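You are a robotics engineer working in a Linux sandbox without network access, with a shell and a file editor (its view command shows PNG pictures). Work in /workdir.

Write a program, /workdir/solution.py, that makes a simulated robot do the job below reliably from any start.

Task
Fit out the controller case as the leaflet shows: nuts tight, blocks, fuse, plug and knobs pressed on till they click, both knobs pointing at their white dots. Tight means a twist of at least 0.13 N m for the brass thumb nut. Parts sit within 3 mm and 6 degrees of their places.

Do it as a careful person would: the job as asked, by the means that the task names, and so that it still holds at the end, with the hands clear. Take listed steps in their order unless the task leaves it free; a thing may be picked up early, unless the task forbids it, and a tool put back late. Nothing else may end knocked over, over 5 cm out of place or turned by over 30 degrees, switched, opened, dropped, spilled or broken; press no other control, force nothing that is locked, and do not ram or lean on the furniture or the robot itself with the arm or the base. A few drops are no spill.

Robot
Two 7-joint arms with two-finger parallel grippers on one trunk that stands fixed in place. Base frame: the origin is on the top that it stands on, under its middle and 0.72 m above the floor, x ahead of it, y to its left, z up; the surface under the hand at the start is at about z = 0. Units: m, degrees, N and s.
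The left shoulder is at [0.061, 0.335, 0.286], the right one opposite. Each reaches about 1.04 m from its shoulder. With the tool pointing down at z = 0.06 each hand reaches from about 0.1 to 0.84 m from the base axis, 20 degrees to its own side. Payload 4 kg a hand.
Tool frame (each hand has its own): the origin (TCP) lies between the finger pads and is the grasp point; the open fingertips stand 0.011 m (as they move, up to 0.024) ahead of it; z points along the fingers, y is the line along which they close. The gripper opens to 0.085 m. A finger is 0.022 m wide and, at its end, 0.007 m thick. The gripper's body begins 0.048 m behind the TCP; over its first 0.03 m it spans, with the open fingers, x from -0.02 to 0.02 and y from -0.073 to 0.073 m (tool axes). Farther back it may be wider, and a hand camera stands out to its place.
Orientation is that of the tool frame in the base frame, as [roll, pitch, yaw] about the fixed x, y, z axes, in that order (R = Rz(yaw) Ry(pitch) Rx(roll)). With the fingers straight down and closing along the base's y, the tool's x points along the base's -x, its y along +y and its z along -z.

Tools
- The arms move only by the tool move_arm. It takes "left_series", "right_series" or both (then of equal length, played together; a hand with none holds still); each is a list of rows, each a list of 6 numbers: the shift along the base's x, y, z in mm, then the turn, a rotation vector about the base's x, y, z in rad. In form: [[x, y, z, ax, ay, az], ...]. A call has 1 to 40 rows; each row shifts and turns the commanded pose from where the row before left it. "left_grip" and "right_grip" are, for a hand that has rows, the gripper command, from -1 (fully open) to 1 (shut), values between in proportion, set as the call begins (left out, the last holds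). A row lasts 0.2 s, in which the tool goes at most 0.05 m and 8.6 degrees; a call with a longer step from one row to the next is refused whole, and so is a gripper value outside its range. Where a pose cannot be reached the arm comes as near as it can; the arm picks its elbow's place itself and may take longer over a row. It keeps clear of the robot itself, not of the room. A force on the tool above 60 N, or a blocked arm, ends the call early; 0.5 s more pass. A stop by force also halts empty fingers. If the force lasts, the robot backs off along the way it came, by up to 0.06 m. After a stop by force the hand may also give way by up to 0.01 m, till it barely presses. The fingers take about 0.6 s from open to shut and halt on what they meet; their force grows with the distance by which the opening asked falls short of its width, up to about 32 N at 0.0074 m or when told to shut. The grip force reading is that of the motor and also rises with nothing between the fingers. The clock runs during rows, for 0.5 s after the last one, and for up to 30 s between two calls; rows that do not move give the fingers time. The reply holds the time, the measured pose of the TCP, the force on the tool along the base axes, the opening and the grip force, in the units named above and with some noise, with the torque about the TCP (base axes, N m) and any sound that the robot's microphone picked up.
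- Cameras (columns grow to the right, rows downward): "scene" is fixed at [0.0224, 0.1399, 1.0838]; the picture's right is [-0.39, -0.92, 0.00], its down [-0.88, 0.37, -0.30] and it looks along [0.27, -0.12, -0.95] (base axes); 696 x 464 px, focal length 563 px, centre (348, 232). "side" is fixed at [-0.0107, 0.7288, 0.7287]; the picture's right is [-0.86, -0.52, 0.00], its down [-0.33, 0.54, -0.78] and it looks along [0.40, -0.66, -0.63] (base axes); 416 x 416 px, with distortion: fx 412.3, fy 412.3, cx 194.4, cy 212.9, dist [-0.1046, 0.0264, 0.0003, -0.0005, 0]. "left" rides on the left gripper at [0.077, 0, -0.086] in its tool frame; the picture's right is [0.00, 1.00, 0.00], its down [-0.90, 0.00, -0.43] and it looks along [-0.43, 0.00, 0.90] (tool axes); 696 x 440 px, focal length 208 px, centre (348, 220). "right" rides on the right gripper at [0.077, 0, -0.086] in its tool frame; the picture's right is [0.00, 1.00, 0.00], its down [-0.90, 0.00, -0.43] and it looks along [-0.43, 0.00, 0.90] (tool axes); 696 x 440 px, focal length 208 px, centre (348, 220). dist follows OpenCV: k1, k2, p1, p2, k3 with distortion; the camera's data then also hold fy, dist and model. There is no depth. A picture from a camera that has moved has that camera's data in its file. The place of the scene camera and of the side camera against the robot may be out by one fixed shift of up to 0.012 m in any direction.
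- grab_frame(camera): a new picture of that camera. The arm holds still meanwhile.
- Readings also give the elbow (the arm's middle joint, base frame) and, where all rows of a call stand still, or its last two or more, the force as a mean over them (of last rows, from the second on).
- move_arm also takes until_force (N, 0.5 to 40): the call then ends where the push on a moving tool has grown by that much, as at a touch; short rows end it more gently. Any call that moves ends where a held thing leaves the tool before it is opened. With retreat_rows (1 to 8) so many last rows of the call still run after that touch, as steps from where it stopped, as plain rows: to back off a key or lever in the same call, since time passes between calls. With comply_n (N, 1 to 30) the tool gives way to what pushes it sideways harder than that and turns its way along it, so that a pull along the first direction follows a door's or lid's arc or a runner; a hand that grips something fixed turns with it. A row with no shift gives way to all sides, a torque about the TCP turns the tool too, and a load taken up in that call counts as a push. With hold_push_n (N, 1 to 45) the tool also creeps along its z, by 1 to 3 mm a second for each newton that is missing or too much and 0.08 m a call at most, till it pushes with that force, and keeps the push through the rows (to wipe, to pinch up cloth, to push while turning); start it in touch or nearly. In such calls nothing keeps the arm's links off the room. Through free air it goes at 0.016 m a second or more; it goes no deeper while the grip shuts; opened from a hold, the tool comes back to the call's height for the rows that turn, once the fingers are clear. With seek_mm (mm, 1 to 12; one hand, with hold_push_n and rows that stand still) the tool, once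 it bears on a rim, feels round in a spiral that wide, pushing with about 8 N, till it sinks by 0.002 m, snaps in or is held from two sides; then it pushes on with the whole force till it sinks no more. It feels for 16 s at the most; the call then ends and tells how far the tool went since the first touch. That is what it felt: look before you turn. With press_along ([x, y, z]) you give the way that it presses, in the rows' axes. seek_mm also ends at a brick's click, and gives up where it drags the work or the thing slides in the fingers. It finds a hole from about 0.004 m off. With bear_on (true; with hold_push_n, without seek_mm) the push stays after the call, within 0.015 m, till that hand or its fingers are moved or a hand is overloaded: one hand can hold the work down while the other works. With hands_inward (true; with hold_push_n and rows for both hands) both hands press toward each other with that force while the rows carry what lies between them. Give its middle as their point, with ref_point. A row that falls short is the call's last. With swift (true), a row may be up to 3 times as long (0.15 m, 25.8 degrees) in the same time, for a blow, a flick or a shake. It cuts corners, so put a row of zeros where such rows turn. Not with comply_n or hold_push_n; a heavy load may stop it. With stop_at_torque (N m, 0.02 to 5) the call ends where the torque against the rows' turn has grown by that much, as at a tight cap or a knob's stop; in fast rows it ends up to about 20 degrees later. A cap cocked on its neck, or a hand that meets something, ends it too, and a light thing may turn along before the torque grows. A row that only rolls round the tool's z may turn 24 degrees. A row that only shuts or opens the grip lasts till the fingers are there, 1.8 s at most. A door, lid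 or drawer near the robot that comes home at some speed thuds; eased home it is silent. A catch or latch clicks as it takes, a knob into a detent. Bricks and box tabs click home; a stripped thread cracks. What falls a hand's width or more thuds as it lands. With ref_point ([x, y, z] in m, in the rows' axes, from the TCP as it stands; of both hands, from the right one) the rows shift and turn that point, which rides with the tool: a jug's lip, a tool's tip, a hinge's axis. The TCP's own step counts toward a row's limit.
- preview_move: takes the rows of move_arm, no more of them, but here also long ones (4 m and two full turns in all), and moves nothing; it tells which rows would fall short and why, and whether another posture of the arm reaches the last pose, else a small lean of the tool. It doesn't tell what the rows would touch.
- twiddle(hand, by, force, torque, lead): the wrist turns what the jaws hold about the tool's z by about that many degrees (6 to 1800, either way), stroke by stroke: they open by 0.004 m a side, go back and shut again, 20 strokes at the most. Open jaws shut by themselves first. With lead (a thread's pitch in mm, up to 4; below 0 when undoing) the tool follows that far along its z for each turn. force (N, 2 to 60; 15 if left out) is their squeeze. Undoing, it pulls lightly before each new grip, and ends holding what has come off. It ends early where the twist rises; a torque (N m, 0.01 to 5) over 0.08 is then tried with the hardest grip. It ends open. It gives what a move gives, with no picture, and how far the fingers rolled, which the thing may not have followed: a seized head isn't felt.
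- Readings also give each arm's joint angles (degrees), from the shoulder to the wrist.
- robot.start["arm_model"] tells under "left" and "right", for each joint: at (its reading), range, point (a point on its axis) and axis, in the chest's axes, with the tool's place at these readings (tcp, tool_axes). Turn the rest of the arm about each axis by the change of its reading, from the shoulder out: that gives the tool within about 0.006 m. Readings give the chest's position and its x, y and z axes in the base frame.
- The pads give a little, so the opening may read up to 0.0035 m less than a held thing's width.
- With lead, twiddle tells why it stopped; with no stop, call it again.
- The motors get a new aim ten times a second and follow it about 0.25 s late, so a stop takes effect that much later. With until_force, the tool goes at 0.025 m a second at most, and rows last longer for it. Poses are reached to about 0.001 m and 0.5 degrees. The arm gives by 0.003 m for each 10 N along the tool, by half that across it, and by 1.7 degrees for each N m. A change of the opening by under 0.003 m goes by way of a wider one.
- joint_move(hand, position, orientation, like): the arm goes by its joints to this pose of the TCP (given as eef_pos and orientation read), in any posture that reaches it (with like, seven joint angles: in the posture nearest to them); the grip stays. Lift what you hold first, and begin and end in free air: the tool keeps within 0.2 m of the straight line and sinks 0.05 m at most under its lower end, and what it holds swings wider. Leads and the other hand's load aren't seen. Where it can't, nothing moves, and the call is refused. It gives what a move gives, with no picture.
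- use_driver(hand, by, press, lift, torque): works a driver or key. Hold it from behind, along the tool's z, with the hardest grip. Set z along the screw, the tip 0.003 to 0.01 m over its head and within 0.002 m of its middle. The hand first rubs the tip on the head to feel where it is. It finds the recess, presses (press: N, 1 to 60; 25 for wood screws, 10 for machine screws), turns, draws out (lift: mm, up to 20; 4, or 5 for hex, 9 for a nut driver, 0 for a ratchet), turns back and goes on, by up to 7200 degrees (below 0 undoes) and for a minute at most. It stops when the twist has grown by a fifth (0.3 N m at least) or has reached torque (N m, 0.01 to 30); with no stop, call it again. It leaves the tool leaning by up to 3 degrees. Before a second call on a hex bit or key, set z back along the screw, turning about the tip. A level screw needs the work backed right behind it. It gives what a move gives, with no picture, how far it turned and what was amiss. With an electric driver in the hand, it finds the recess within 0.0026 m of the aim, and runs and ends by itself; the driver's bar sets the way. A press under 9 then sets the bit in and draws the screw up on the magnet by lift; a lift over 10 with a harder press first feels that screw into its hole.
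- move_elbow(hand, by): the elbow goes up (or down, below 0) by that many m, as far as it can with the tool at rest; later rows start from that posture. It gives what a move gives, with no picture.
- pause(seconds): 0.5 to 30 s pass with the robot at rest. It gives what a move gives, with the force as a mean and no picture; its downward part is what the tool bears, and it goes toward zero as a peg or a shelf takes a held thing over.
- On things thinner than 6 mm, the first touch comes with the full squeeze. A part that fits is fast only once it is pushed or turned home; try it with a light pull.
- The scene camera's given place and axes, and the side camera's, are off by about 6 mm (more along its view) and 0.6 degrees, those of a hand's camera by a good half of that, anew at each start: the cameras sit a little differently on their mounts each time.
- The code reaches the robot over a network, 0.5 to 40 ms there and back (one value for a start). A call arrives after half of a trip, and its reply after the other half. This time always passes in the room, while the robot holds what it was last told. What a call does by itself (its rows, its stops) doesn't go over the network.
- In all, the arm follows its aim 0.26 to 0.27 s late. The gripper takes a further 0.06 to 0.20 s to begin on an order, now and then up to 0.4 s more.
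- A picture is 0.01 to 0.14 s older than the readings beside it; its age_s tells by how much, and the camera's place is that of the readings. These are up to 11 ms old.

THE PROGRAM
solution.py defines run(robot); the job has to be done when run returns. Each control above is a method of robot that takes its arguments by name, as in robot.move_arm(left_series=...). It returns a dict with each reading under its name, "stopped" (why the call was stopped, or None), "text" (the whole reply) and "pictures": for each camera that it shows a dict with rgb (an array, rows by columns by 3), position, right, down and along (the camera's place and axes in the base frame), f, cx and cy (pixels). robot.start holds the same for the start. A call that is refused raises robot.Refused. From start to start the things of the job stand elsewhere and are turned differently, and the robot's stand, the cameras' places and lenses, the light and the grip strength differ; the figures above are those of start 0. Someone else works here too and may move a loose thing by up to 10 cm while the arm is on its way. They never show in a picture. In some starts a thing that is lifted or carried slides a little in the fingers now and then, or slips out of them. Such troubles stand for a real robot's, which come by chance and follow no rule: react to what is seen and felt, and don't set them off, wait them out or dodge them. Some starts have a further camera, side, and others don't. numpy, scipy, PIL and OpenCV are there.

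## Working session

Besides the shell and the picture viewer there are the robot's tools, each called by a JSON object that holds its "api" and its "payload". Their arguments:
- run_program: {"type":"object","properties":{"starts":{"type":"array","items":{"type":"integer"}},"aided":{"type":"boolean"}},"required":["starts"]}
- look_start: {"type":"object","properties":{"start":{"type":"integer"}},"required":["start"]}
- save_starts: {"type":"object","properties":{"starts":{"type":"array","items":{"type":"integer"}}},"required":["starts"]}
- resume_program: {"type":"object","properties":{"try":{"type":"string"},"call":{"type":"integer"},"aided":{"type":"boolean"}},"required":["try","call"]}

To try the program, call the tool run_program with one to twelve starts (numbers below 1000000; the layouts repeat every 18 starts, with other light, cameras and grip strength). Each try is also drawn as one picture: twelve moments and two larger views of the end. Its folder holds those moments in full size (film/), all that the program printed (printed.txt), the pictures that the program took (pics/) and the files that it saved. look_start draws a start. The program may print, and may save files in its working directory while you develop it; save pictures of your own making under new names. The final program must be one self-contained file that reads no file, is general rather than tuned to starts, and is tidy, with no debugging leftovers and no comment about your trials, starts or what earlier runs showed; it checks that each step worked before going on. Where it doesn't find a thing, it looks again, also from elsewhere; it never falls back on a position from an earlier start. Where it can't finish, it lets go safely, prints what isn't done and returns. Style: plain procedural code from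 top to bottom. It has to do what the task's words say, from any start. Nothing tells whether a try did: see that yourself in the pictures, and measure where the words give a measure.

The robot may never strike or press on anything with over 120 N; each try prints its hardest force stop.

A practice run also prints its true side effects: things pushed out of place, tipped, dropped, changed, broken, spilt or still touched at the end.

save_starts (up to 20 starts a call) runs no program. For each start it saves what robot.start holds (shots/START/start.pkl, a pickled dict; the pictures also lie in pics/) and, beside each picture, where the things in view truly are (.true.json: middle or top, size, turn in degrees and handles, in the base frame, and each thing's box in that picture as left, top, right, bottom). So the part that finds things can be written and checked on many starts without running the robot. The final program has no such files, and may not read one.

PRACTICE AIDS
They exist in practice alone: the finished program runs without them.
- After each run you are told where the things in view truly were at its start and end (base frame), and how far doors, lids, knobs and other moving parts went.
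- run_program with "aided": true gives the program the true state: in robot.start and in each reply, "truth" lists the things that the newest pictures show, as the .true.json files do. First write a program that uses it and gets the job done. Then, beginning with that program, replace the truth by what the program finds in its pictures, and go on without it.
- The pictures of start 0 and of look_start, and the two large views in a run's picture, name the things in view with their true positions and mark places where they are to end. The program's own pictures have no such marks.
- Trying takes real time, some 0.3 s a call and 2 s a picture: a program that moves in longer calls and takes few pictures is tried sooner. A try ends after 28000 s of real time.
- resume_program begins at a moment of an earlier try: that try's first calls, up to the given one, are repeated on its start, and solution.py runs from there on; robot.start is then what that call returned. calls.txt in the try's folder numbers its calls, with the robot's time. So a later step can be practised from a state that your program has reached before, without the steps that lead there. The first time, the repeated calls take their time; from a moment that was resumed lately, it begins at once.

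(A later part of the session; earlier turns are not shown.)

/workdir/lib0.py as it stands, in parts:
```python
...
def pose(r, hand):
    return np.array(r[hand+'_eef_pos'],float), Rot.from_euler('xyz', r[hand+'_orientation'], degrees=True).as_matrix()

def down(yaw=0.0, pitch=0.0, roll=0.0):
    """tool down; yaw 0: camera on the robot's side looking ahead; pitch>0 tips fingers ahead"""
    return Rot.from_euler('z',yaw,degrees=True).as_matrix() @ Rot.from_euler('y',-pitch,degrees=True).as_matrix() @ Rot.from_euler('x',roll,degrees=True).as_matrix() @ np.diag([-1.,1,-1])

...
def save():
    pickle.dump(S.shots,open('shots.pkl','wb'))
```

{"api": "run_program", "payload": {"starts": [0]}}

```text
start 0: the program ran to its end; ended at 62 s after 60 calls; force stops 0; side effects: none; picture: runs/004_start0/film.png
truly, at the start (base frame, m): circuit board middle [0.431, -0.301, 0.018], turned -85.0 degrees; brass thumb nut middle [0.282, 0.323, 0.008], turned -88.0 degrees; brass thumb nut middle [0.379, 0.336, 0.008], turned 110.0 degrees; brass thumb nut middle [0.326, 0.183, 0.008], turned 108.0 degrees; four-way terminal block middle [0.216, 0.226, 0.011], turned -41.0 degrees; three-way terminal block middle [0.381, 0.137, 0.011], turned -152.0 degrees; four-way terminal block middle [0.265, 0.173, 0.011], turned -29.0 degrees; pointer knob middle [0.431, 0.143, 0.01], turned -65.0 degrees; pointer knob middle [0.433, 0.318, 0.01], turned -153.0 degrees; cube fuse middle [0.064, -0.058, 0.011], turned 6.0 degrees; switch plug middle [0.393, 0.213, 0.009], turned 40.0 degrees; folded orange t-shirt middle [0.399, 0.548, 0.029], turned -89.0 degrees; folded orange t-shirt middle [0.406, 0.551, 0.009], turned -91.0 degrees; orange switch lead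 middle [0.335, 0.132, 0.03]; controller leaflet middle [0.679, 0.01, 0.133], turned -90.0 degrees
truly, at the end (base frame, m): circuit board middle [0.503, -0.303, 0.018], turned -85.0 degrees; brass thumb nut middle [0.282, 0.323, 0.008], turned -88.0 degrees; brass thumb nut middle [0.379, 0.336, 0.008], turned 110.0 degrees; brass thumb nut middle [0.326, 0.183, 0.008], turned 108.0 degrees; four-way terminal block middle [0.216, 0.226, 0.011], turned -41.0 degrees; three-way terminal block middle [0.381, 0.137, 0.011], turned -152.0 degrees; four-way terminal block middle [0.265, 0.173, 0.011], turned -29.0 degrees; pointer knob middle [0.431, 0.143, 0.01], turned -65.0 degrees; pointer knob middle [0.433, 0.318, 0.01], turned -153.0 degrees; cube fuse middle [0.064, -0.058, 0.011], turned 6.0 degrees; switch plug middle [0.393, 0.213, 0.009], turned 40.0 degrees; folded orange t-shirt middle [0.399, 0.548, 0.029], turned -89.0 degrees; folded orange t-shirt middle [0.406, 0.551, 0.009], turned -91.0 degrees; orange switch lead middle [0.335, 0.132, 0.03]; controller leaflet middle [0.679, 0.01, 0.133], turned -90.0 degrees
 0.134 ] err [-1.1  1.1  1.4] [0.2 0.1 0. ] None t 39.6 F [0.1, 0.1, 0.4] gap 0.0851 q7 54.5
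go right [0.3022 0.     0.134 ] err [-0.   2.3  0.9] [-0.1  0.3  0.1] None t 43.0 F [0.1, -0.2, 0.0] gap 0.0851 q7 113.4
go right [0.4022 0.     0.134 ] err [0.1 0.2 0.6] [-0.1  0.3  0. ] None t 44.6 F [-0.1, 0.0, 0.2] gap 0.0851 q7 122.9
go right [0.4722 0.     0.134 ] err [0.6 2.5 1.4] [-0.1  0.3  0. ] None t 46.0 F [-0.5, -0.1, -0.7] gap 0.0851 q7 128.5
go right [ 0.43 -0.2   0.15] err [-1.2  1.4  1.5] [ 0.4 -0.  -0.1] None t 49.0 F [-0.1, 0.0, 0.8] gap 0.0851 q7 64.2
go right [ 0.35 -0.2   0.2 ] err [-1.8  0.3  0.4] [ 0.4 -0.2 -0.1] None t 50.2 F [0.2, -0.9, 0.5] gap 0.0851 q7 62.4
go right [ 0.351 -0.2    0.2  ] err [-0.5  0.5  1.6] [ 0.4 -0.  -0.2] None t 51.0 F [0.3, -0.1, 0.0] gap 0.0851 q7 62.6
go right [ 0.352 -0.2    0.2  ] err [-0.6  0.   0. ] [ 0.3  0.1 -0.2] None t 51.7 F [0.2, -0.5, 0.1] gap 0.0851 q7 62.7
go right [ 0.351 -0.2    0.2  ] err [-0.9  0.6  1.4] [ 0.3 -0.  -0.2] None t 52.5 F [-0.7, 0.1, -0.3] gap 0.0851 q7 62.6
go right [ 0.35 -0.2   0.2 ] err [-0.8  1.   0.1] [ 0.3  0.1 -0.2] None t 53.3 F [-0.3, -0.4, 0.3] gap 0.0851 q7 62.4
go right [ 0.35  -0.199  0.2  ] err [-0.2  1.   1.2] [ 0.3 -0.  -0.2] None t 54.0 F [0.0, -0.1, -0.2] gap 0.0851 q7 62.3
go right [ 0.35  -0.198  0.2  ] err [0.  0.9 1.1] [ 0.3 -0.  -0.2] None t 54.8 F [-0.3, 0.3, -0.2] gap 0.0851 q7 62.2
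go right [ 0.35  -0.199  0.2  ] err [-0.4  0.8  1. ] [ 0.4  0.1 -0.2] None t 55.6 F [0.3, 0.1, -0.1] gap 0.0851 q7 62.3
go right [ 0.35   -0.1993  0.2   ] err [-0.3  1.2  1.1] [ 0.3 -0.  -0.2] None t 56.3 F [-0.2, 0.0, -0.1] gap 0.0851 q7 62.3
go right [ 0.35   -0.1993  0.199 ] err [-0.3  1.2  2.1] [ 0.3 -0.  -0.2] None t 57.1 F [-0.2, 0.3, 0.1] gap 0.0851 q7 62.3
go right [ 0.35   -0.1993  0.194 ] err [-0.4  1.3  1.4] [ 0.3  0.1 -0.2] None t 57.9 F [-0.8, 0.4, -0.2] gap 0.0851 q7 62.1
go right [ 0.35   -0.1993  0.199 ] err [-0.1  1.1  1.7] [ 0.4 -0.  -0.2] None t 58.6 F [0.4, -0.2, 0.4] gap 0.0851 q7 62.3
go right [ 0.35   -0.1993  0.199 ] err [0.1 1.  1.7] [ 0.4 -0.  -0.2] None t 59.4 F [-0.3, 0.5, 0.6] gap 0.0851 q7 62.3
go right [ 0.36   -0.1993  0.199 ] err [0.4 0.9 1.5] [ 0.4  0.1 -0.2] None t 60.2 F [0.2, 0.3, 0.3] gap 0.0851 q7 62.8
go right [ 0.36   -0.1993  0.199 ] err [0.3 0.9 1.4] [ 0.3  0.1 -0.2] None t 60.9 F [-0.5, -0.9, -0.6] gap 0.0851 q7 62.8
go right [ 0.36   -0.1993  0.199 ] err [0.4 0.9 1.5] [ 0.4 -0.  -0.2] None t 61.7 F [-0.1, 0.0, -0.9] gap 0.0851 q7 62.8
```

```bash
cd /workdir; head -22 runs/004_start0/printed.txt | cut -c1-150; ls runs/004_start0; python3 -c "
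import pickle,cv2,numpy as np
S=pickle.load(open('runs/004_start0/shots.pkl','rb'))
print(S[0]['pic']['position'],S[0]['pic']['right'],S[0]['read']['right_eef_pos'])
t=[cv2.resize(s['pic']['rgb'][:300,128:568,::-1],None,fx=0.8,fy=0.8) for s in S]
t+= [t[0]*0]*(25-len(t))
cv2.imwrite('tmp/a.png',np.vstack([np.hstack(t[i*5:i*5+5]) for i in range(5)]))
"
```

```text
go right [ 0.422  -0.301   0.0946] err [ 3.2 -1.8  2.7] [ 0. -0. -0.] None t 3.2 F [0.0, 0.5, 0.1] gap 0.0851 q7 172.3
go right [ 0.4978 -0.301   0.0621] err [ 2.  -0.6  2.1] [0.1 0.  0.2] None t 4.8 F [-0.4, -1.1, -0.9] gap 0.0851 q7 168.7
go right [ 0.3686 -0.301   0.0827] err [-0.7  0.2 -0.7] [ 0.1 -0.1  0. ] None t 6.9 F [0.5, -0.1, 0.3] gap 0.0851 q7 129.6
go right [ 0.4246 -0.2946  0.0946] err [ 0.1 -0.1 -0.1] [ 0.1  0.1 -0.1] None t 9.2 F [0.6, -0.8, 0.3] gap 0.0851 q7 113.3
go right [ 0.4899 -0.3199  0.0621] err [ 0.3 -0.9  2.3] [-0.  -0.3  0.1] None t 10.8 F [-0.4, -0.2, -0.8] gap 0.0851 q7 132.3
go right [ 0.3752 -0.2852  0.0827] err [-0.1 -0.8  1.9] [ 0.1  0.1 -0.2] None t 12.9 F [-0.2, 0.0, 0.2] gap 0.0851 q7 85.3
go right [ 0.431  -0.292   0.0946] err [1.2 0.2 1.9] [ 0.1 -0.1 -0.1] None t 15.1 F [0.6, 0.9, -0.6] gap 0.0851 q7 78.3
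go right [ 0.471  -0.3278  0.0621] err [-1.2 -0.9 -0.6] [ 0.  -0.  -0.2] None t 16.7 F [-0.2, 0.1, -0.9] gap 0.0851 q7 107.6
go right [ 0.391  -0.2786  0.0827] err [ 1.3  0.1 -0.8] [0.2 0.  0.2] None t 18.6 F [0.3, -0.6, -0.8] gap 0.0851 q7 59.9
go right [ 0.4374 -0.2946  0.0946] err [-1.1  0.8  0.9] [ 0.  -0.1  0.2] None t 20.9 F [0.8, -0.7, 0.6] gap 0.0851 q7 46.3
go right [ 0.4521 -0.3199  0.0621] err [-0.7  0.7  2.8] [ 0.1 -0.2  0.1] None t 22.6 F [1.5, 0.4, 0.5] gap 0.0851 q7 79.8
go right [ 0.4068 -0.2852  0.0827] err [0.2 0.5 1.3] [ 0.  -0.1  0.2] None t 24.6 F [0.2, -0.2, 0.9] gap 0.0851 q7 37.6
go right [ 0.44   -0.301   0.0946] err [-0.5  0.6  2.8] [0.1 0.  0.2] None t 26.8 F [-0.3, -1.0, 0.3] gap 0.0851 q7 14.4
go right [ 0.4442 -0.301   0.0621] err [ 0.4 -1.1  1.6] [-0.   0.1  0.2] None t 28.6 F [-0.9, 0.1, -0.3] gap 0.0851 q7 28.6
go right [ 0.4134 -0.301   0.0827] err [0.2 0.3 2.3] [-0.2 -0.1  0.1] None t 30.7 F [-0.8, -0.2, -0.3] gap 0.0851 q7 8.6
go right [ 0.43 -0.3   0.15] err [0.7 1.6 1.3] [0.1 0.  0.1] None t 33.8 F [-0.5, 0.9, -0.2] gap 0.0851 q7 82.1
go right [ 0.3    -0.0022  0.134 ] err [-1.3  1.2  4. ] [0.2 0.1 0. ] None t 36.5 F [0.5, 0.3, 0.0] gap 0.0851 q7 40.9
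go right [ 0.4    -0.0022  0.134 ] err [-1.1  3.1  5. ] [0.2 0.1 0. ] None t 38.2 F [-0.3, 1.3, -0.1] gap 0.0851 q7 49.7
go right [ 0.47   -0.0022  0.134 ] err [-1.1  1.1  1.4] [0.2 0.1 0. ] None t 39.6 F [0.1, 0.1, 0.4] gap 0.0851 q7 54.5
go right [0.3022 0.     0.134 ] err [-0.   2.3  0.9] [-0.1  0.3  0.1] None t 43.0 F [0.1, -0.2, 0.0] gap 0.0851 q7 113.4
go right [0.4022 0.     0.134 ] err [0.1 0.2 0.6] [-0.1  0.3  0. ] None t 44.6 F [-0.1, 0.0, 0.2] gap 0.0851 q7 122.9
go right [0.4722 0.     0.134 ] err [0.6 2.5 1.4] [-0.1  0.3  0. ] None t 46.0 F [-0.5, -0.1, -0.7] gap 0.0851 q7 128.5
calls.txt
film
film.png
pics
printed.txt
shots.pkl
solution.py
[ 0.3479 -0.3025  0.1838] [9.0e-04 1.0e+00 2.3e-03] [0.4252, -0.3028, 0.0973]
```

View /workdir/tmp/a.png

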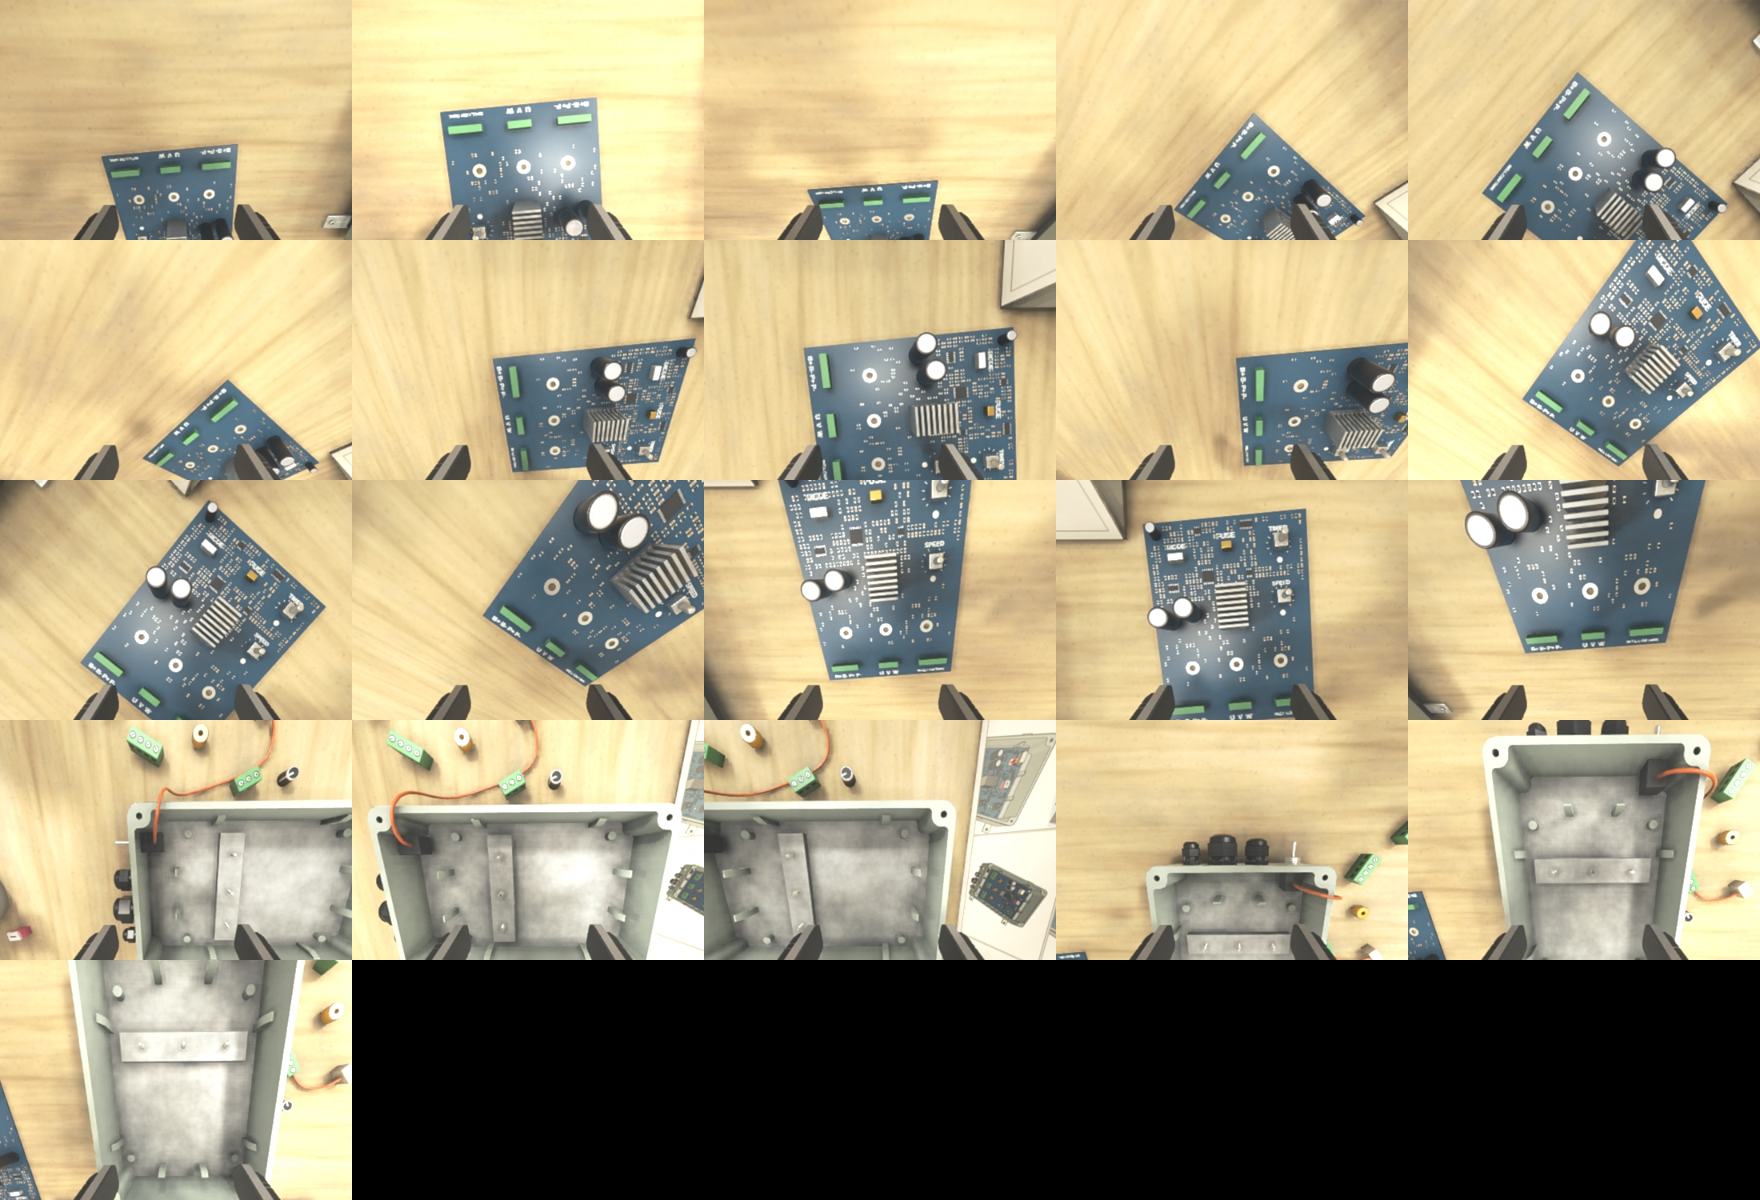

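```bash
cd /workdir
cat > vis0.py <<'EOF'
import numpy as np, cv2, pickle
from scipy.spatial.transform import Rotation as Rot
from scipy.optimize import least_squares
from scipy.ndimage import map_coordinates
np.set_printoptions(suppress=True,linewidth=200)
def camof(pic,d=None):
    R=np.array([pic['right'],pic['down'],pic['along']]).T
    U,_,V=np.linalg.svd(R); R=U@V
    p=np.array(pic['position'],float); f=pic['f']; k=0; cx=pic['cx']; cy=pic['cy']
    if d is not None:
        p=p+R@d[:3]; R=R@Rot.from_rotvec(d[3:6]).as_matrix()
        if len(d)>6: f=f*(1+d[6]); k=d[7]
    return dict(p=p,R=R,f=f,cx=cx,cy=cy,k=k)
def proj(c,P):
    q=(np.asarray(P)-c['p'])@c['R']
    x=q[...,:2]/q[...,2:]
    x=x*(1+c['k']*(x**2).sum(-1,keepdims=True))
    return x*c['f']+[c['cx']-0.5,c['cy']-0.5]
def back(c,uv,z):
    uv=np.asarray(uv,float)
    x=(uv-[c['cx']-0.5,c['cy']-0.5])/c['f']
    r=np.concatenate([x,np.ones(x.shape[:-1]+(1,))],-1)@c['R'].T
    return c['p']+r*((z-c['p'][2])/r[...,2:])
def rect(img,c,o,ax,ay,w,h,res):
    """picture of plane: col along ax, row along ay, centred at o"""
    i=(np.arange(w)-(w-1)/2)*res; j=(np.arange(h)-(h-1)/2)*res
    P=np.asarray(o)+i[None,:,None]*np.asarray(ax)+j[:,None,None]*np.asarray(ay)
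    uv=proj(c,P).astype(np.float32)
    return cv2.remap(img,uv[...,0],uv[...,1],cv2.INTER_CUBIC)
def circle(img,c,P,r,sign=-1,win=0.0015,it=3):
    """refine horizontal circle; returns centre, radius, rms"""
    g=img.astype(float) if img.ndim==2 else img.astype(float).mean(2)
    P=np.array(P,float); a=np.linspace(0,2*np.pi,48,endpoint=False); n=np.c_[np.cos(a),np.sin(a),0*a]
    for _ in range(it):
        s=np.linspace(-win,win,31)
        uv=proj(c,P+n[:,None]*(r+s)[None,:,None])
        v=map_coordinates(g,[uv[...,1],uv[...,0]],order=3,mode='nearest')
        d=sign*np.gradient(v,axis=1); d=np.clip(d-0.5*d.max(1,keepdims=True),0,None)+1e-9
        e=(d*s).sum(1)/d.sum(1)
        A=np.c_[n[:,:2],np.ones(48)]; w=np.ones(48)
        for _ in range(5):
            x=np.linalg.lstsq(A*w[:,None],e*w,rcond=None)[0]; w=1/np.sqrt(1+((e-A@x)/0.0002)**2)
        P[:2]+=x[:2]; r+=x[2]
    return P,r,np.sqrt(np.mean((e-A@x)**2))
EOF
cat > t1.py <<'EOF'
from vis0 import *
S=[s for s in pickle.load(open('runs/004_start0/shots.pkl','rb')) if s['tag']=='board']
c0=np.array([0.503,-0.303,0.002]); a=np.radians(5); ex=np.array([np.cos(a),np.sin(a),0]); ey=np.array([-np.sin(a),np.cos(a),0])
obs=[]
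def ringt(ro,ri,res=0.0005,n=45):
    y,x=np.mgrid[:n,:n]-(n-1)/2; r=np.hypot(x,y)*res
    return ((r<ro)&(r>ri)).astype(np.float32)
for k,s in enumerate(S):
    c=camof(s['pic']); img=s['pic']['rgb']
    for j,yy in enumerate((0.045,0,-0.045)):
        o=c0+ex*-0.04+ey*yy
        R=rect(img[...,0].copy(),c,o,[1,0,0],[0,1,0],101,101,0.0005).astype(np.float32)
        m=cv2.matchTemplate(R,ringt(0.007,0.003),cv2.TM_CCOEFF_NORMED); _,mx,_,l=cv2.minMaxLoc(m)
        P=o+np.array([l[0]-28,l[1]-28,0])*0.0005
        if mx<0.8: continue
        P,r,e=circle(img[...,0],c,P,0.007)
        if e<0.0003: obs.append((k,j,proj(c,P))); 
        #print(k,j,round(mx,2),np.round(P*1000,1),round(r*1000,2),round(e*1000,2))
print(len(obs),r)
for nd in (6,8):
    def res(x):
        d=x[:nd]; P=x[nd:].reshape(3,3)
        return np.concatenate([proj(camof(S[k]['pic'],d),P[j])-uv for k,j,uv in obs])
    x0=np.r_[np.zeros(nd),np.array([c0+ex*-0.04+ey*yy for yy in (0.045,0,-0.045)]).ravel()]
    r=least_squares(res,x0,x_scale=0.001)
    cov=np.linalg.inv(r.jac.T@r.jac)*np.mean(r.fun**2)
    print('d',np.round(r.x[:3]*1000,2),np.round(np.degrees(r.x[3:6]),3),r.x[6:nd],'rms',np.sqrt(np.mean(r.fun**2)))
    print('sd',np.round(np.sqrt(np.diag(cov))*1000,2))
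    print(np.round(r.x[nd:].reshape(3,3)*1000,2))
    if nd==6: np.save('tmp/d_right0.npy',r.x)
EOF
python3 t1.py; python3 -c "
import pickle,numpy as np
from lib0 import *
for s in range(0,18,3):
    d=pickle.load(open(f'shots/{s}/start.pkl','rb'))
    for h in ('left','right'):
        p,R=pose(d,h); c=d['pictures'][h]
        print(s,h,np.round(R.T@(c['position']-p)*1000,1),np.round(R.T@c['right'],4),np.round(R.T@c['along'],4))
"
```

```text
43 0.00701437664010073
d [ 0.23  0.11 -0.16] [ 0.229 -0.202  0.317] [] rms 0.12412994051502342
sd [0.16 0.17 0.11 0.98 0.84 0.69 0.04 0.04 0.12 0.03 0.04 0.13 0.05 0.06 0.15]
[[ 459.3  -260.39    3.19]
 [ 463.12 -305.32    3.12]
 [ 466.91 -350.33    2.95]]
d [ 0.19  0.03 -0.82] [ 0.202 -0.19   0.311] [ 0.00425672 -0.00001085] rms 0.12268353408576563
sd [0.16 0.18 0.58 1.02 0.85 0.71 3.13 5.84 0.04 0.04 0.12 0.03 0.04 0.14 0.05 0.06 0.15]
[[ 459.3  -260.39    3.14]
 [ 463.11 -305.32    3.08]
 [ 466.91 -350.33    2.9 ]]
0 left [ 76.1   0.3 -86.5] [-0.0007  1.     -0.002 ] [-0.4305  0.0015  0.9026]
0 right [ 76.8   0.7 -86.4] [-0.0008  1.     -0.0022] [-0.4304  0.0017  0.9026]
3 left [ 76.1   0.1 -86.3] [0.0014 1.     0.0001] [-0.4314  0.0006  0.9021]
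3 right [ 77.3   0.8 -86.7] [0.002  1.     0.0004] [-0.4308  0.0005  0.9025]
6 left [ 76.9   0.1 -86.4] [-0.0004  1.      0.0013] [-0.4293 -0.0012  0.9031]
6 right [ 77.3  -0.7 -86.7] [-0.0005  1.      0.0009] [-0.43   -0.0011  0.9028]
9 left [ 76.7   0.6 -86.1] [-0.0001  1.      0.0002] [-0.4317 -0.0002  0.902 ]
9 right [ 77.6   0.  -86.6] [ 0.0003  1.     -0.0002] [-0.4309  0.0003  0.9025]
12 left [ 77.5   0.4 -86.3] [-0.0009  1.      0.    ] [-0.4311 -0.0004  0.9023]
12 right [ 77.2  -0.6 -86.5] [0.0007 1.     0.0001] [-0.4306  0.0002  0.9025]
15 left [ 77.3  -0.4 -86.4] [0.0002 1.     0.0016] [-0.43   -0.0014  0.9028]
15 right [ 76.2  -0.4 -86.3] [-0.0002  1.      0.001 ] [-0.4299 -0.001   0.903 ]
```

```bash
cd /workdir; cat > t2.py <<'EOF'
from vis0 import *
ref=None
for h in ('left','right'):
  for s in range(18):
    d=pickle.load(open(f'shots/{s}/start.pkl','rb'))
    g=d['pictures'][h]['rgb'].astype(np.float32).mean(2)
    g=np.minimum(g,110)
    if ref is None: ref=g
    out=[]
    for (x0,x1,y0,y1) in ((225,290,245,300),(406,471,245,300),(280,416,355,385),(200,260,360,430),(436,496,360,430)):
        t=ref[y0:y1,x0:x1]; m=cv2.matchTemplate(g[y0-9:min(440,y1+9),x0-12:x1+12],t,cv2.TM_CCOEFF_NORMED)
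        m=cv2.resize(m,None,fx=5,fy=5,interpolation=cv2.INTER_CUBIC)
        _,mx,_,l=cv2.minMaxLoc(m); out.append('(%5.1f %5.1f)'%((l[0]-2)/5-12,(l[1]-2)/5-9))
    if s<9: print(h,s,*out)
EOF
python3 t2.py
cat > t3.py <<'EOF'
from vis0 import *
S=[s for s in pickle.load(open('runs/004_start0/shots.pkl','rb')) if s['tag']=='board']
x=np.load('tmp/d_right0.npy'); d=x[:6]; P=x[6:].reshape(3,3)
ey=P[0]-P[2]; ey[2]=0; ey/=np.linalg.norm(ey); ex=np.array([ey[1],-ey[0],0]); o=P.mean(0)
np.save('tmp/board0.npy',np.array([o,ex,ey]))
ims=[rect(s['pic']['rgb'],camof(s['pic'],d),o+ex*0.04,-ey,-ex,800,1100,0.0002) for s in S]
med=np.median(np.array([ims[i] for i in (4,6,7,9,10,12,13)]),0).astype(np.uint8)
out=np.hstack([med,ims[13]])[...,::-1].copy()
for k in range(2):
  for yy in range(-70,71,10):
    u=int(399.5-yy*5)+800*k; cv2.line(out,(u,0),(u,12),(0,0,255),1); cv2.putText(out,str(yy),(u-12,26),0,0.45,(0,0,255),1)
for xx in range(-60,150,10):
    v=int(549.5-(xx-40)*5); cv2.line(out,(0,v),(15,v),(0,0,255),1); cv2.putText(out,str(xx),(16,v+4),0,0.45,(0,0,255),1)
cv2.imwrite('tmp/a.png',out)
EOF
python3 t3.py
```

```text
left 0 (  0.0   0.0) (  0.0   0.0) (  0.0   0.0) (  0.0   0.0) (  0.0   0.0)
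left 1 (  3.8   7.6) (  0.4   6.4) (  3.6   6.4) (  8.4   6.6) ( -0.2   6.6)
left 2 ( -3.4   2.2) ( -4.4  -0.4) ( -4.6   0.0) ( -5.0   1.4) ( -7.2  -2.0)
left 3 ( -2.0   7.8) (  0.0   6.4) ( -0.4   9.4) ( -7.2   9.4) (  6.4   8.2)
left 4 (  5.6   0.8) ( -7.6  -0.4) (  2.8  -9.4) ( 12.4  -9.4) (-12.4  -9.4)
left 5 ( -0.6   2.0) ( -6.6   1.6) ( -4.4  -6.2) (  2.4  -7.6) (-12.4  -9.4)
left 6 ( -3.8   1.4) ( -1.0   0.6) ( -2.4   6.4) ( -6.2   7.8) ( -0.2   7.4)
left 7 ( -3.6  -2.6) (  3.4  -3.6) (  1.4   4.2) ( -6.2   7.6) (  8.6   3.4)
left 8 ( 10.4   6.4) (  8.4   3.6) ( 12.4   6.8) ( 12.4  -9.4) ( 12.4   9.4)
right 0 (  1.2   4.4) (  0.4   2.2) (  1.6   2.2) (  3.0   3.2) (  0.0   0.6)
right 1 (-12.4   1.6) ( -2.2   3.6) (-12.4   9.4) (-12.4   9.4) (  6.4   9.4)
right 2 (  4.4   7.4) (  8.2   4.6) ( 12.4   9.4) (  3.4   9.4) ( 12.4   9.4)
right 3 (-12.4  -1.8) ( -5.4  -1.4) (-12.4   6.0) (-12.4   9.4) ( -9.2   9.4)
right 4 (  4.6   9.4) (  4.6   6.6) (  8.8   9.4) (  6.4   6.6) ( 10.6   9.4)
right 5 (  8.8  -3.4) (  0.0  -4.6) ( -2.6  -9.4) ( 12.4  -9.4) ( -8.8  -9.4)
right 6 (  1.6  -0.2) ( -8.4   0.4) ( -6.2  -9.4) (  7.0  -9.4) (-12.4  -9.4)
right 7 (  0.2  -3.2) ( -4.8  -5.6) ( -1.6  -9.4) (  4.8  -9.4) (-12.4  -9.4)
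right 8 ( -0.6   2.6) ( -3.0   2.6) ( -3.6   2.2) ( -2.0   2.4) ( -6.4   1.6)
```

View /workdir/tmp/a.png

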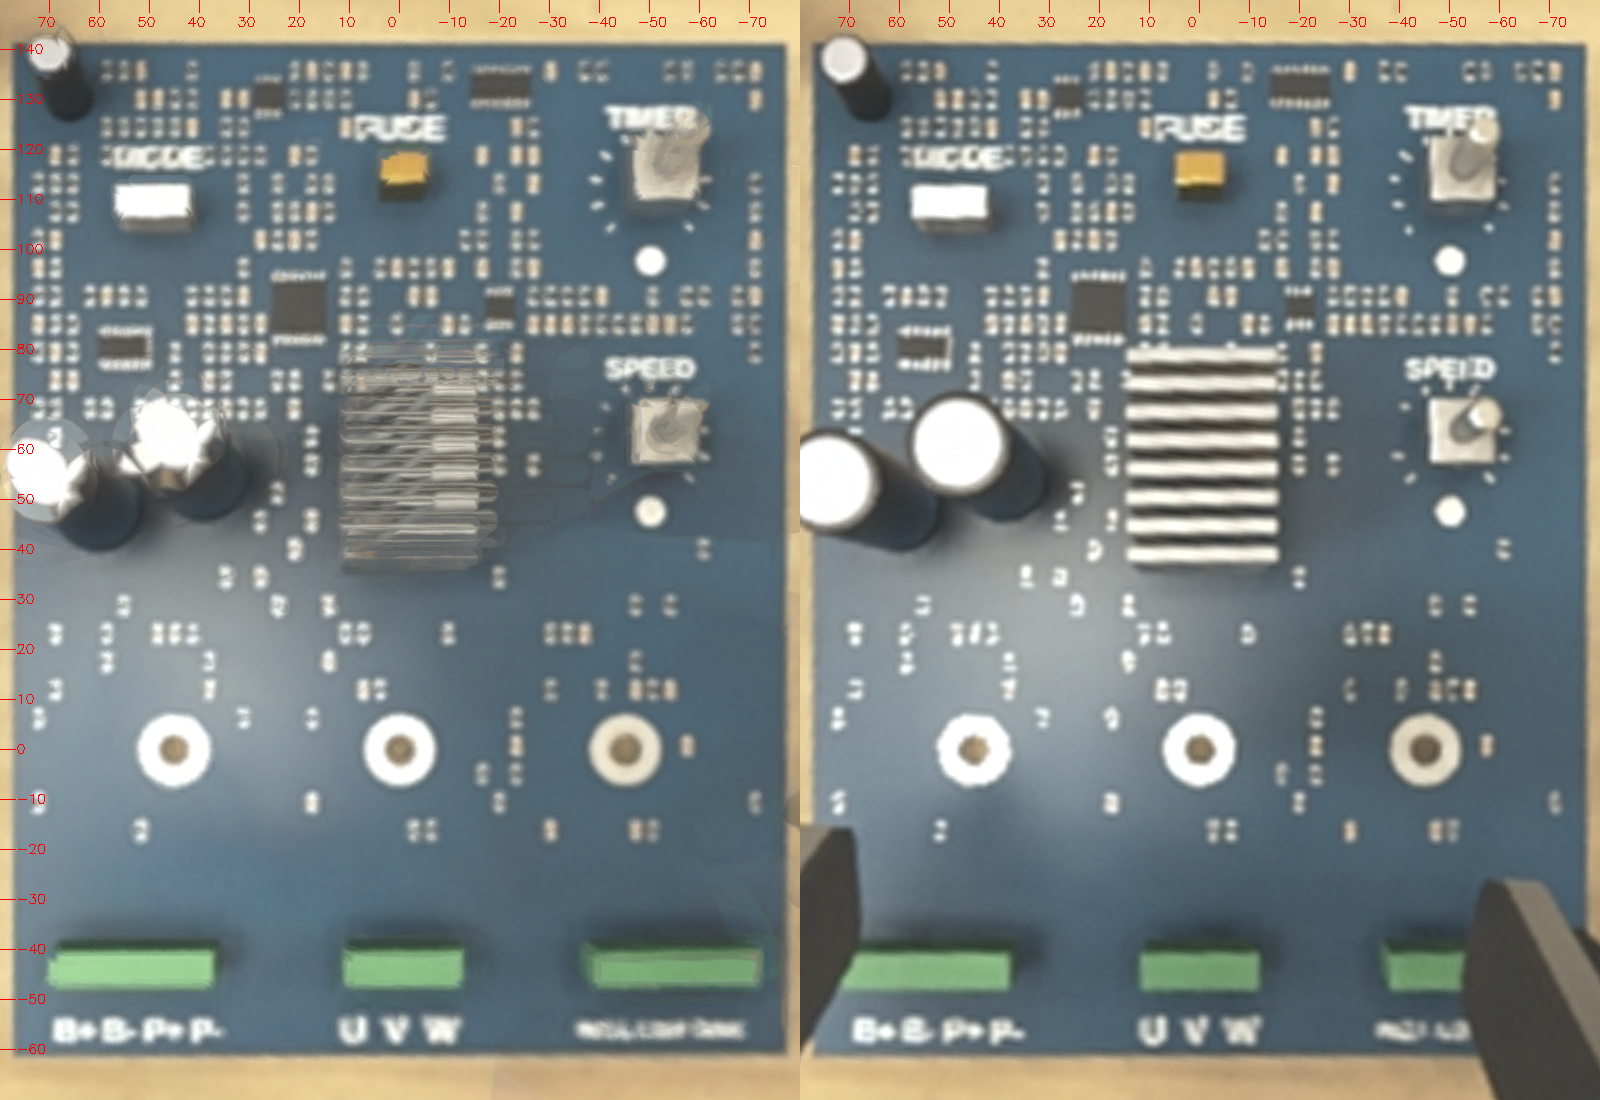

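```bash
cd /workdir; cat >> vis0.py <<'EOF'

def edge_search(img,c,P,N,win,sign=0,ch=None):
    """P points, N 3D normals; search in px along image normal; returns uv found, n2, strength"""
    uv=proj(c,P); T=np.cross(N,[0,0,1.]) if N.shape[1]==3 else None
    t2=proj(c,P+1e-4*T)-uv; t2/=np.linalg.norm(t2,axis=1,keepdims=True)
    n2=np.c_[t2[:,1],-t2[:,0]]; n2*=np.sign(((proj(c,P+1e-4*N)-uv)*n2).sum(1))[:,None]
    s=np.arange(-win,win+0.01,0.25)
    q=(uv[:,None]+n2[:,None]*s[None,:,None]).astype(np.float32)
    v=cv2.remap(img.astype(np.float32),q[...,0],q[...,1],cv2.INTER_CUBIC)
    if v.ndim==3: v=v@np.array(ch if ch is not None else [1/3]*3)
    d=np.gradient(v,axis=1); d=np.abs(d) if sign==0 else sign*d
    st=d.max(1); k=d.argmax(1)
    w=np.clip(d-0.5*st[:,None],0,None)*(np.abs(np.arange(len(s))[None]-k[:,None])<=6)+1e-9
    e=(w*s).sum(1)/w.sum(1)
    H,W=img.shape[:2]
    ok=(uv[:,0]>5)&(uv[:,0]<W-5)&(uv[:,1]>5)&(uv[:,1]<H-5)&((uv[:,1]<245)|(np.abs(uv[:,0]-348)<65)&(uv[:,1]<340))
    return uv+n2*e[:,None],n2,st*4*ok
def rect_pts(x,n=8):
    cx,cy,z,lx,ly=x; t=np.linspace(-0.35,0.35,n); o=np.ones(n)
    P=np.r_[np.c_[cx+lx/2*o,cy+t*ly],np.c_[cx-lx/2*o,cy+t*ly],np.c_[cx+t*lx,cy+ly/2*o],np.c_[cx+t*lx,cy-ly/2*o]]
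    N=np.repeat([[1,0,0],[-1,0,0],[0,1,0],[0,-1,0.]],n,0)
    return np.c_[P,np.full(4*n,z)],N
def circ_pts(x,n=24):
    a=np.linspace(0,2*np.pi,n,endpoint=False); N=np.c_[np.cos(a),np.sin(a),0*a]
    return np.array(x[:3])+N*x[3],N
def multifit(views,fn,x0,o,B,sign=-1,ch=None,wins=(4,3,2,2),thr=8):
    x=np.array(x0,float)
    for win in wins:
        obs=[]
        for img,c in views:
            P,N=fn(x); uv,n2,st=edge_search(img,c,o+P*0.001@B,N@B,win,sign,ch); obs.append((uv,n2,st>thr))
        def res(x):
            P,N=fn(x)
            return np.concatenate([(((proj(c,o+P*0.001@B)-uv)*n2).sum(1))[ok] for (img,c),(uv,n2,ok) in zip(views,obs)])
        r=least_squares(res,x,loss='cauchy',f_scale=0.3); x=r.x
    return x,np.median(np.abs(r.fun)),len(r.fun)
EOF
cat > t4.py <<'EOF'
from vis0 import *
A=pickle.load(open('runs/004_start0/shots.pkl','rb'))
d=np.load('tmp/d_right0.npy')[:6]
o,ex,ey=np.load('tmp/board0.npy'); o=o+ex*0.04; B=np.array([ex,ey,[0,0,1]])
V=[(s['pic']['rgb'],camof(s['pic'],d)) for s in A if s['tag']=='board']
print(o)
def show(n,fn,x0,V=V,**k):
    x,e,m=multifit(V,fn,x0,o,B,**k); print(n.ljust(10),np.round(x,2),round(e,2),m)
show('board',rect_pts,[0,0,0,203,155],sign=1,ch=[1,0,0])
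for y in (50,0,-50): show('header',rect_pts,[-80,y,6,7,31 if y else 22],ch=[0,1,0])
show('fuse',rect_pts,[70,0,6,6,9],ch=[1,0,0])
show('mode',rect_pts,[65,46,6,6,14],ch=[1,0,0])
show('sink',rect_pts,[14,0,30,34,24],ch=[1,0,0])
for x in (70,20):
    show('pot',rect_pts,[x,-50,6,12,12],ch=[1,0,0])
    show('dot',circ_pts,[x-12.5,-50,0,3],ch=[1,0,0])
    show('shaft',circ_pts,[x,-50,18,2.5],ch=[1,0,0],wins=(2,2,1.5,1.5))
for y in (45,0,-45): show('ring',circ_pts,[-40,y,0,7],ch=[1,0,0]); show('hole',circ_pts,[-40,y,0,3],ch=[0,0,1],sign=1)
show('cap1',circ_pts,[14,38,32,7],ch=[1,0,0])
show('cap2',circ_pts,[8,60,32,7],ch=[1,0,0])
show('cap3',circ_pts,[90,66,12,3.5],ch=[1,0,0])
VC=[(s['pic']['rgb'],camof(s['pic'],d)) for s in A if s['tag']=='case']
ims=[rect(i,c,[0.38,0,z],[0,-1,0],[-1,0,0],440,700,0.0005) for (i,c) in (VC[1],VC[4],VC[5]) for z in (0.062,)]
ims.append(rect(*VC[1],[0.38,0,0.012],[0,-1,0],[-1,0,0],440,700,0.0005))
cv2.imwrite('tmp/a.png',np.hstack(ims)[...,::-1])
EOF
python3 t4.py
```

```text
[ 0.50296849 -0.30197742  0.00308707]
board      [  0.19  -0.03  -0.9  203.56 155.58] 0.17 347
header     [-81.11  52.2    7.72   7.06  31.87] 0.13 468
header     [-81.1    0.07   7.73   7.11  22.75] 0.13 480
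header     [-81.14 -52.09   7.63   7.17  32.09] 0.13 412
fuse       [72.3   0.04  7.49  5.98  9.1 ] 0.22 309
mode       [66.23 48.2   6.83  6.29 14.5 ] 0.2 300
sink       [12.17  0.02 33.5  34.15 24.21] 0.22 367
pot        [ 72.54 -50.36   7.04  12.04  12.51] 0.2 225
dot        [ 57.89 -50.14  -0.22   2.86] 0.13 240
shaft      [ 72.61 -50.48  18.93   2.63] 0.35 146
pot        [ 22.25 -50.22   7.32  12.16  12.47] 0.21 339
dot        [  7.65 -50.21  -0.18   2.84] 0.14 312
shaft      [ 22.25 -50.31  19.24   2.64] 0.23 250
ring       [-40.    45.11   0.13   7.15] 0.15 360
hole       [-39.99  45.12   0.31   2.96] 0.17 360
ring       [-39.97   0.03   0.04   7.1 ] 0.13 360
hole       [-39.98  -0.03   0.17   3.03] 0.16 360
ring       [-40.01 -45.16  -0.14   7.01] 0.11 338
hole       [-39.99 -45.2   -0.07   3.18] 0.12 336
cap1       [14.06 39.2  32.98  7.12] 0.18 306
cap2       [ 8.06 60.26 32.97  7.08] 0.16 283
cap3       [90.16 66.32 11.78  3.99] 0.15 165
```

View /workdir/tmp/a.png

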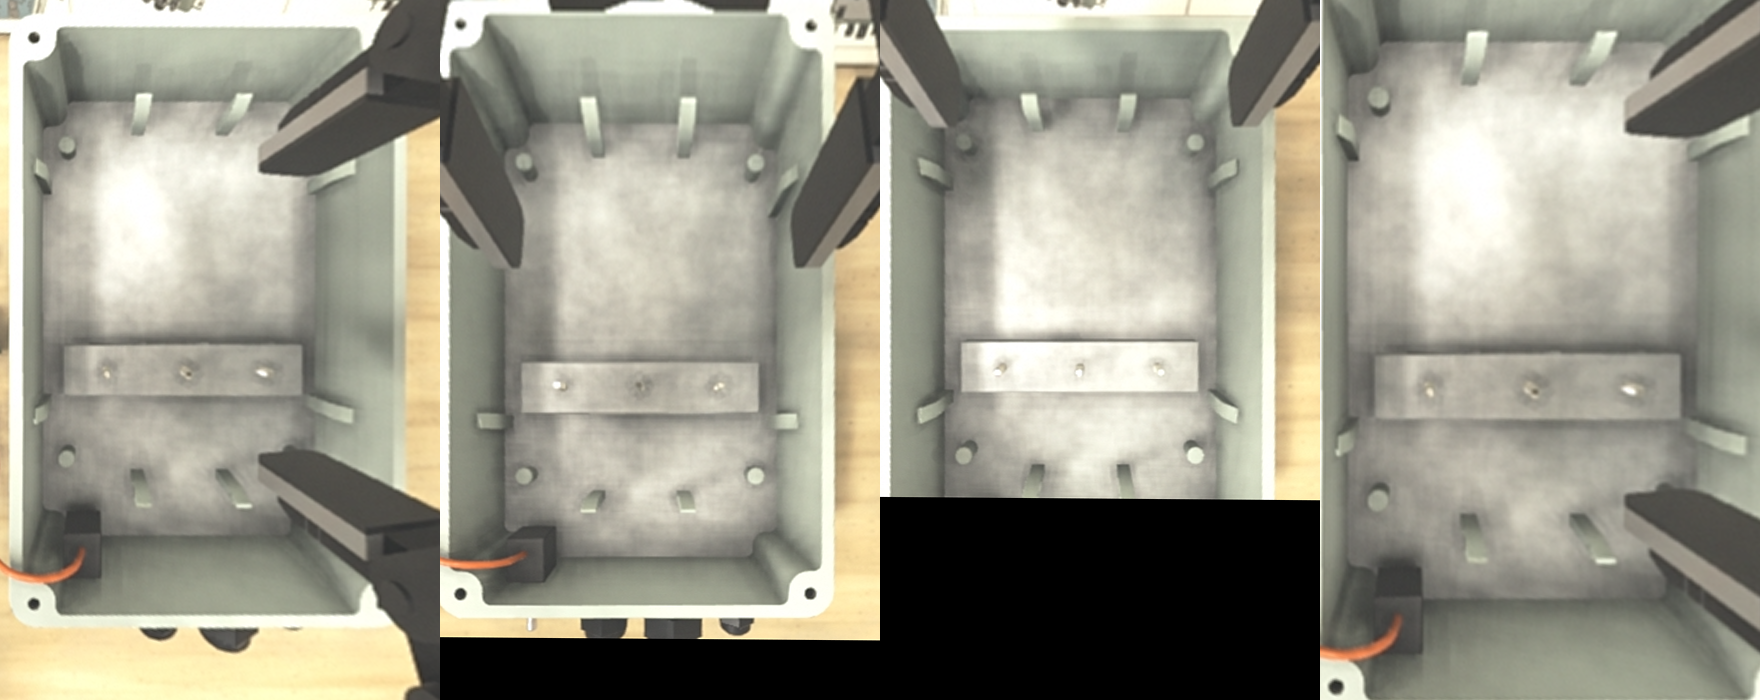

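```bash
cd /workdir; cat > t5.py <<'EOF'
from vis0 import *
A=pickle.load(open('runs/004_start0/shots.pkl','rb'))
d=np.load('tmp/d_right0.npy')[:6]
V=[(s['pic']['rgb'],camof(s['pic'],d)) for s in A if s['tag']=='case']
def tri(obs):
    M=np.zeros((3,3)); b=np.zeros(3)
    for c,P in obs:
        r=P-c['p']; r/=np.linalg.norm(r); Q=np.eye(3)-np.outer(r,r); M+=Q; b+=Q@c['p']
    return np.linalg.solve(M,b)
def P(k,u,v,z=0.062): return (V[k][1],np.array([0.38+(349.5-v)*0.0005,(219.5-u)*0.0005,z]))
a=tri([P(1,34,37),P(4,20,24)]); b=tri([P(1,34,604),P(4,20,594)]); print(a,b)
z=(a[2]+b[2])/2
def re(k,u,v,z):
    c,p=P(k,u,v); return back(c,proj(c,p),z)
o=np.zeros(3); B=np.eye(3); H=[]
for u,v in ((20,24),(370,25),(20,594),(370,594)):
    x,e,m=multifit(V,circ_pts,list(re(4,u,v,z)*1000)+[2.5],o,B,sign=1,wins=(3,2,2)); print(np.round(x,2),e,m); H.append(x[:3])
H=np.array(H); o=H.mean(0)/1000; zr=o[2]; o[2]=0
ex=(H[0]+H[1]-H[2]-H[3]); ex[2]=0; ex/=np.linalg.norm(ex); B=np.array([ex,[-ex[1],ex[0],0],[0,0,1]]); print(o,zr,np.degrees(np.arctan2(ex[1],ex[0])))
print(np.round((H-o*1000)@B.T,2))
np.save('tmp/case0.npy',np.r_[[o],B])
def show(n,fn,x0,V=V,**k):
    x,e,m=multifit(V,fn,x0,o,B,**k); print(n.ljust(10),np.round(x,2),round(e,2),m)
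show('outer',rect_pts,[0,0,zr*1000,290,190],ch=[0,0,1],thr=4)
show('inner',rect_pts,[0,0,zr*1000,278,178],ch=[0,1,0],sign=1,thr=4)
ims=[]
for z in (zr,0.016):
  for k in (1,4):
    im=rect(*V[k],o+[0,0,z],-B[1],-B[0],440,700,0.0005)[...,::-1].copy()
    for xx in range(-160,170,20):
        v=int(349.5-xx*2); cv2.line(im,(0,v),(10,v),(0,0,255),1); cv2.putText(im,str(xx),(11,v+4),0,0.35,(0,0,255),1)
    for yy in range(-100,110,20):
        u=int(219.5-yy*2); cv2.line(im,(u,0),(u,10),(0,0,255),1); cv2.putText(im,str(yy),(u-10,22),0,0.35,(0,0,255),1)
    ims.append(im)
cv2.imwrite('tmp/a.png',np.hstack(ims))
for z0 in (12,16,20):
  show('bar',rect_pts,[-26,0,z0,32,150],ch=[0,1,0],thr=3,sign=0)
EOF
python3 t5.py
```

```text
[0.52257175 0.08977412 0.0793759 ] [0.26608786 0.09006029 0.07847834]
[523.09  90.07  78.62   2.57] 0.1145147738422615 72
[ 2127.15 -3842.18 -4539.03    73.95] 0.04306450426423136 20
[266.02  90.28  77.94   2.59] 0.17689288698009284 120
[265.89 -68.28  77.93   2.59] 0.16662986627780707 72
[ 0.79553742 -0.93252742  0.        ] -1.076137295764697 -60.69546842538378
[[-1025.09   262.93    78.62]
 [ 3189.06  -262.93 -4539.03]
 [-1151.1     38.86    77.94]
 [-1012.88   -38.86    77.93]]
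outer      [ -99.5    25.43 -928.81  273.28  204.66] 0.78 40
inner      [   -5.06   -15.87 -1076.88   292.03   156.2 ] 1.14 39
bar        [-26.   0.  12.  32. 150.] nan 0
bar        [-26.   0.  16.  32. 150.] nan 0
bar        [-26.   0.  20.  32. 150.] nan 0
numpy/_core/fromnumeric.py:3860: RuntimeWarning: Mean of empty slice.
  return _methods._mean(a, axis=axis, dtype=dtype,
numpy/_core/_methods.py:144: RuntimeWarning: invalid value encountered in scalar divide
  ret = ret.dtype.type(ret / rcount)
```

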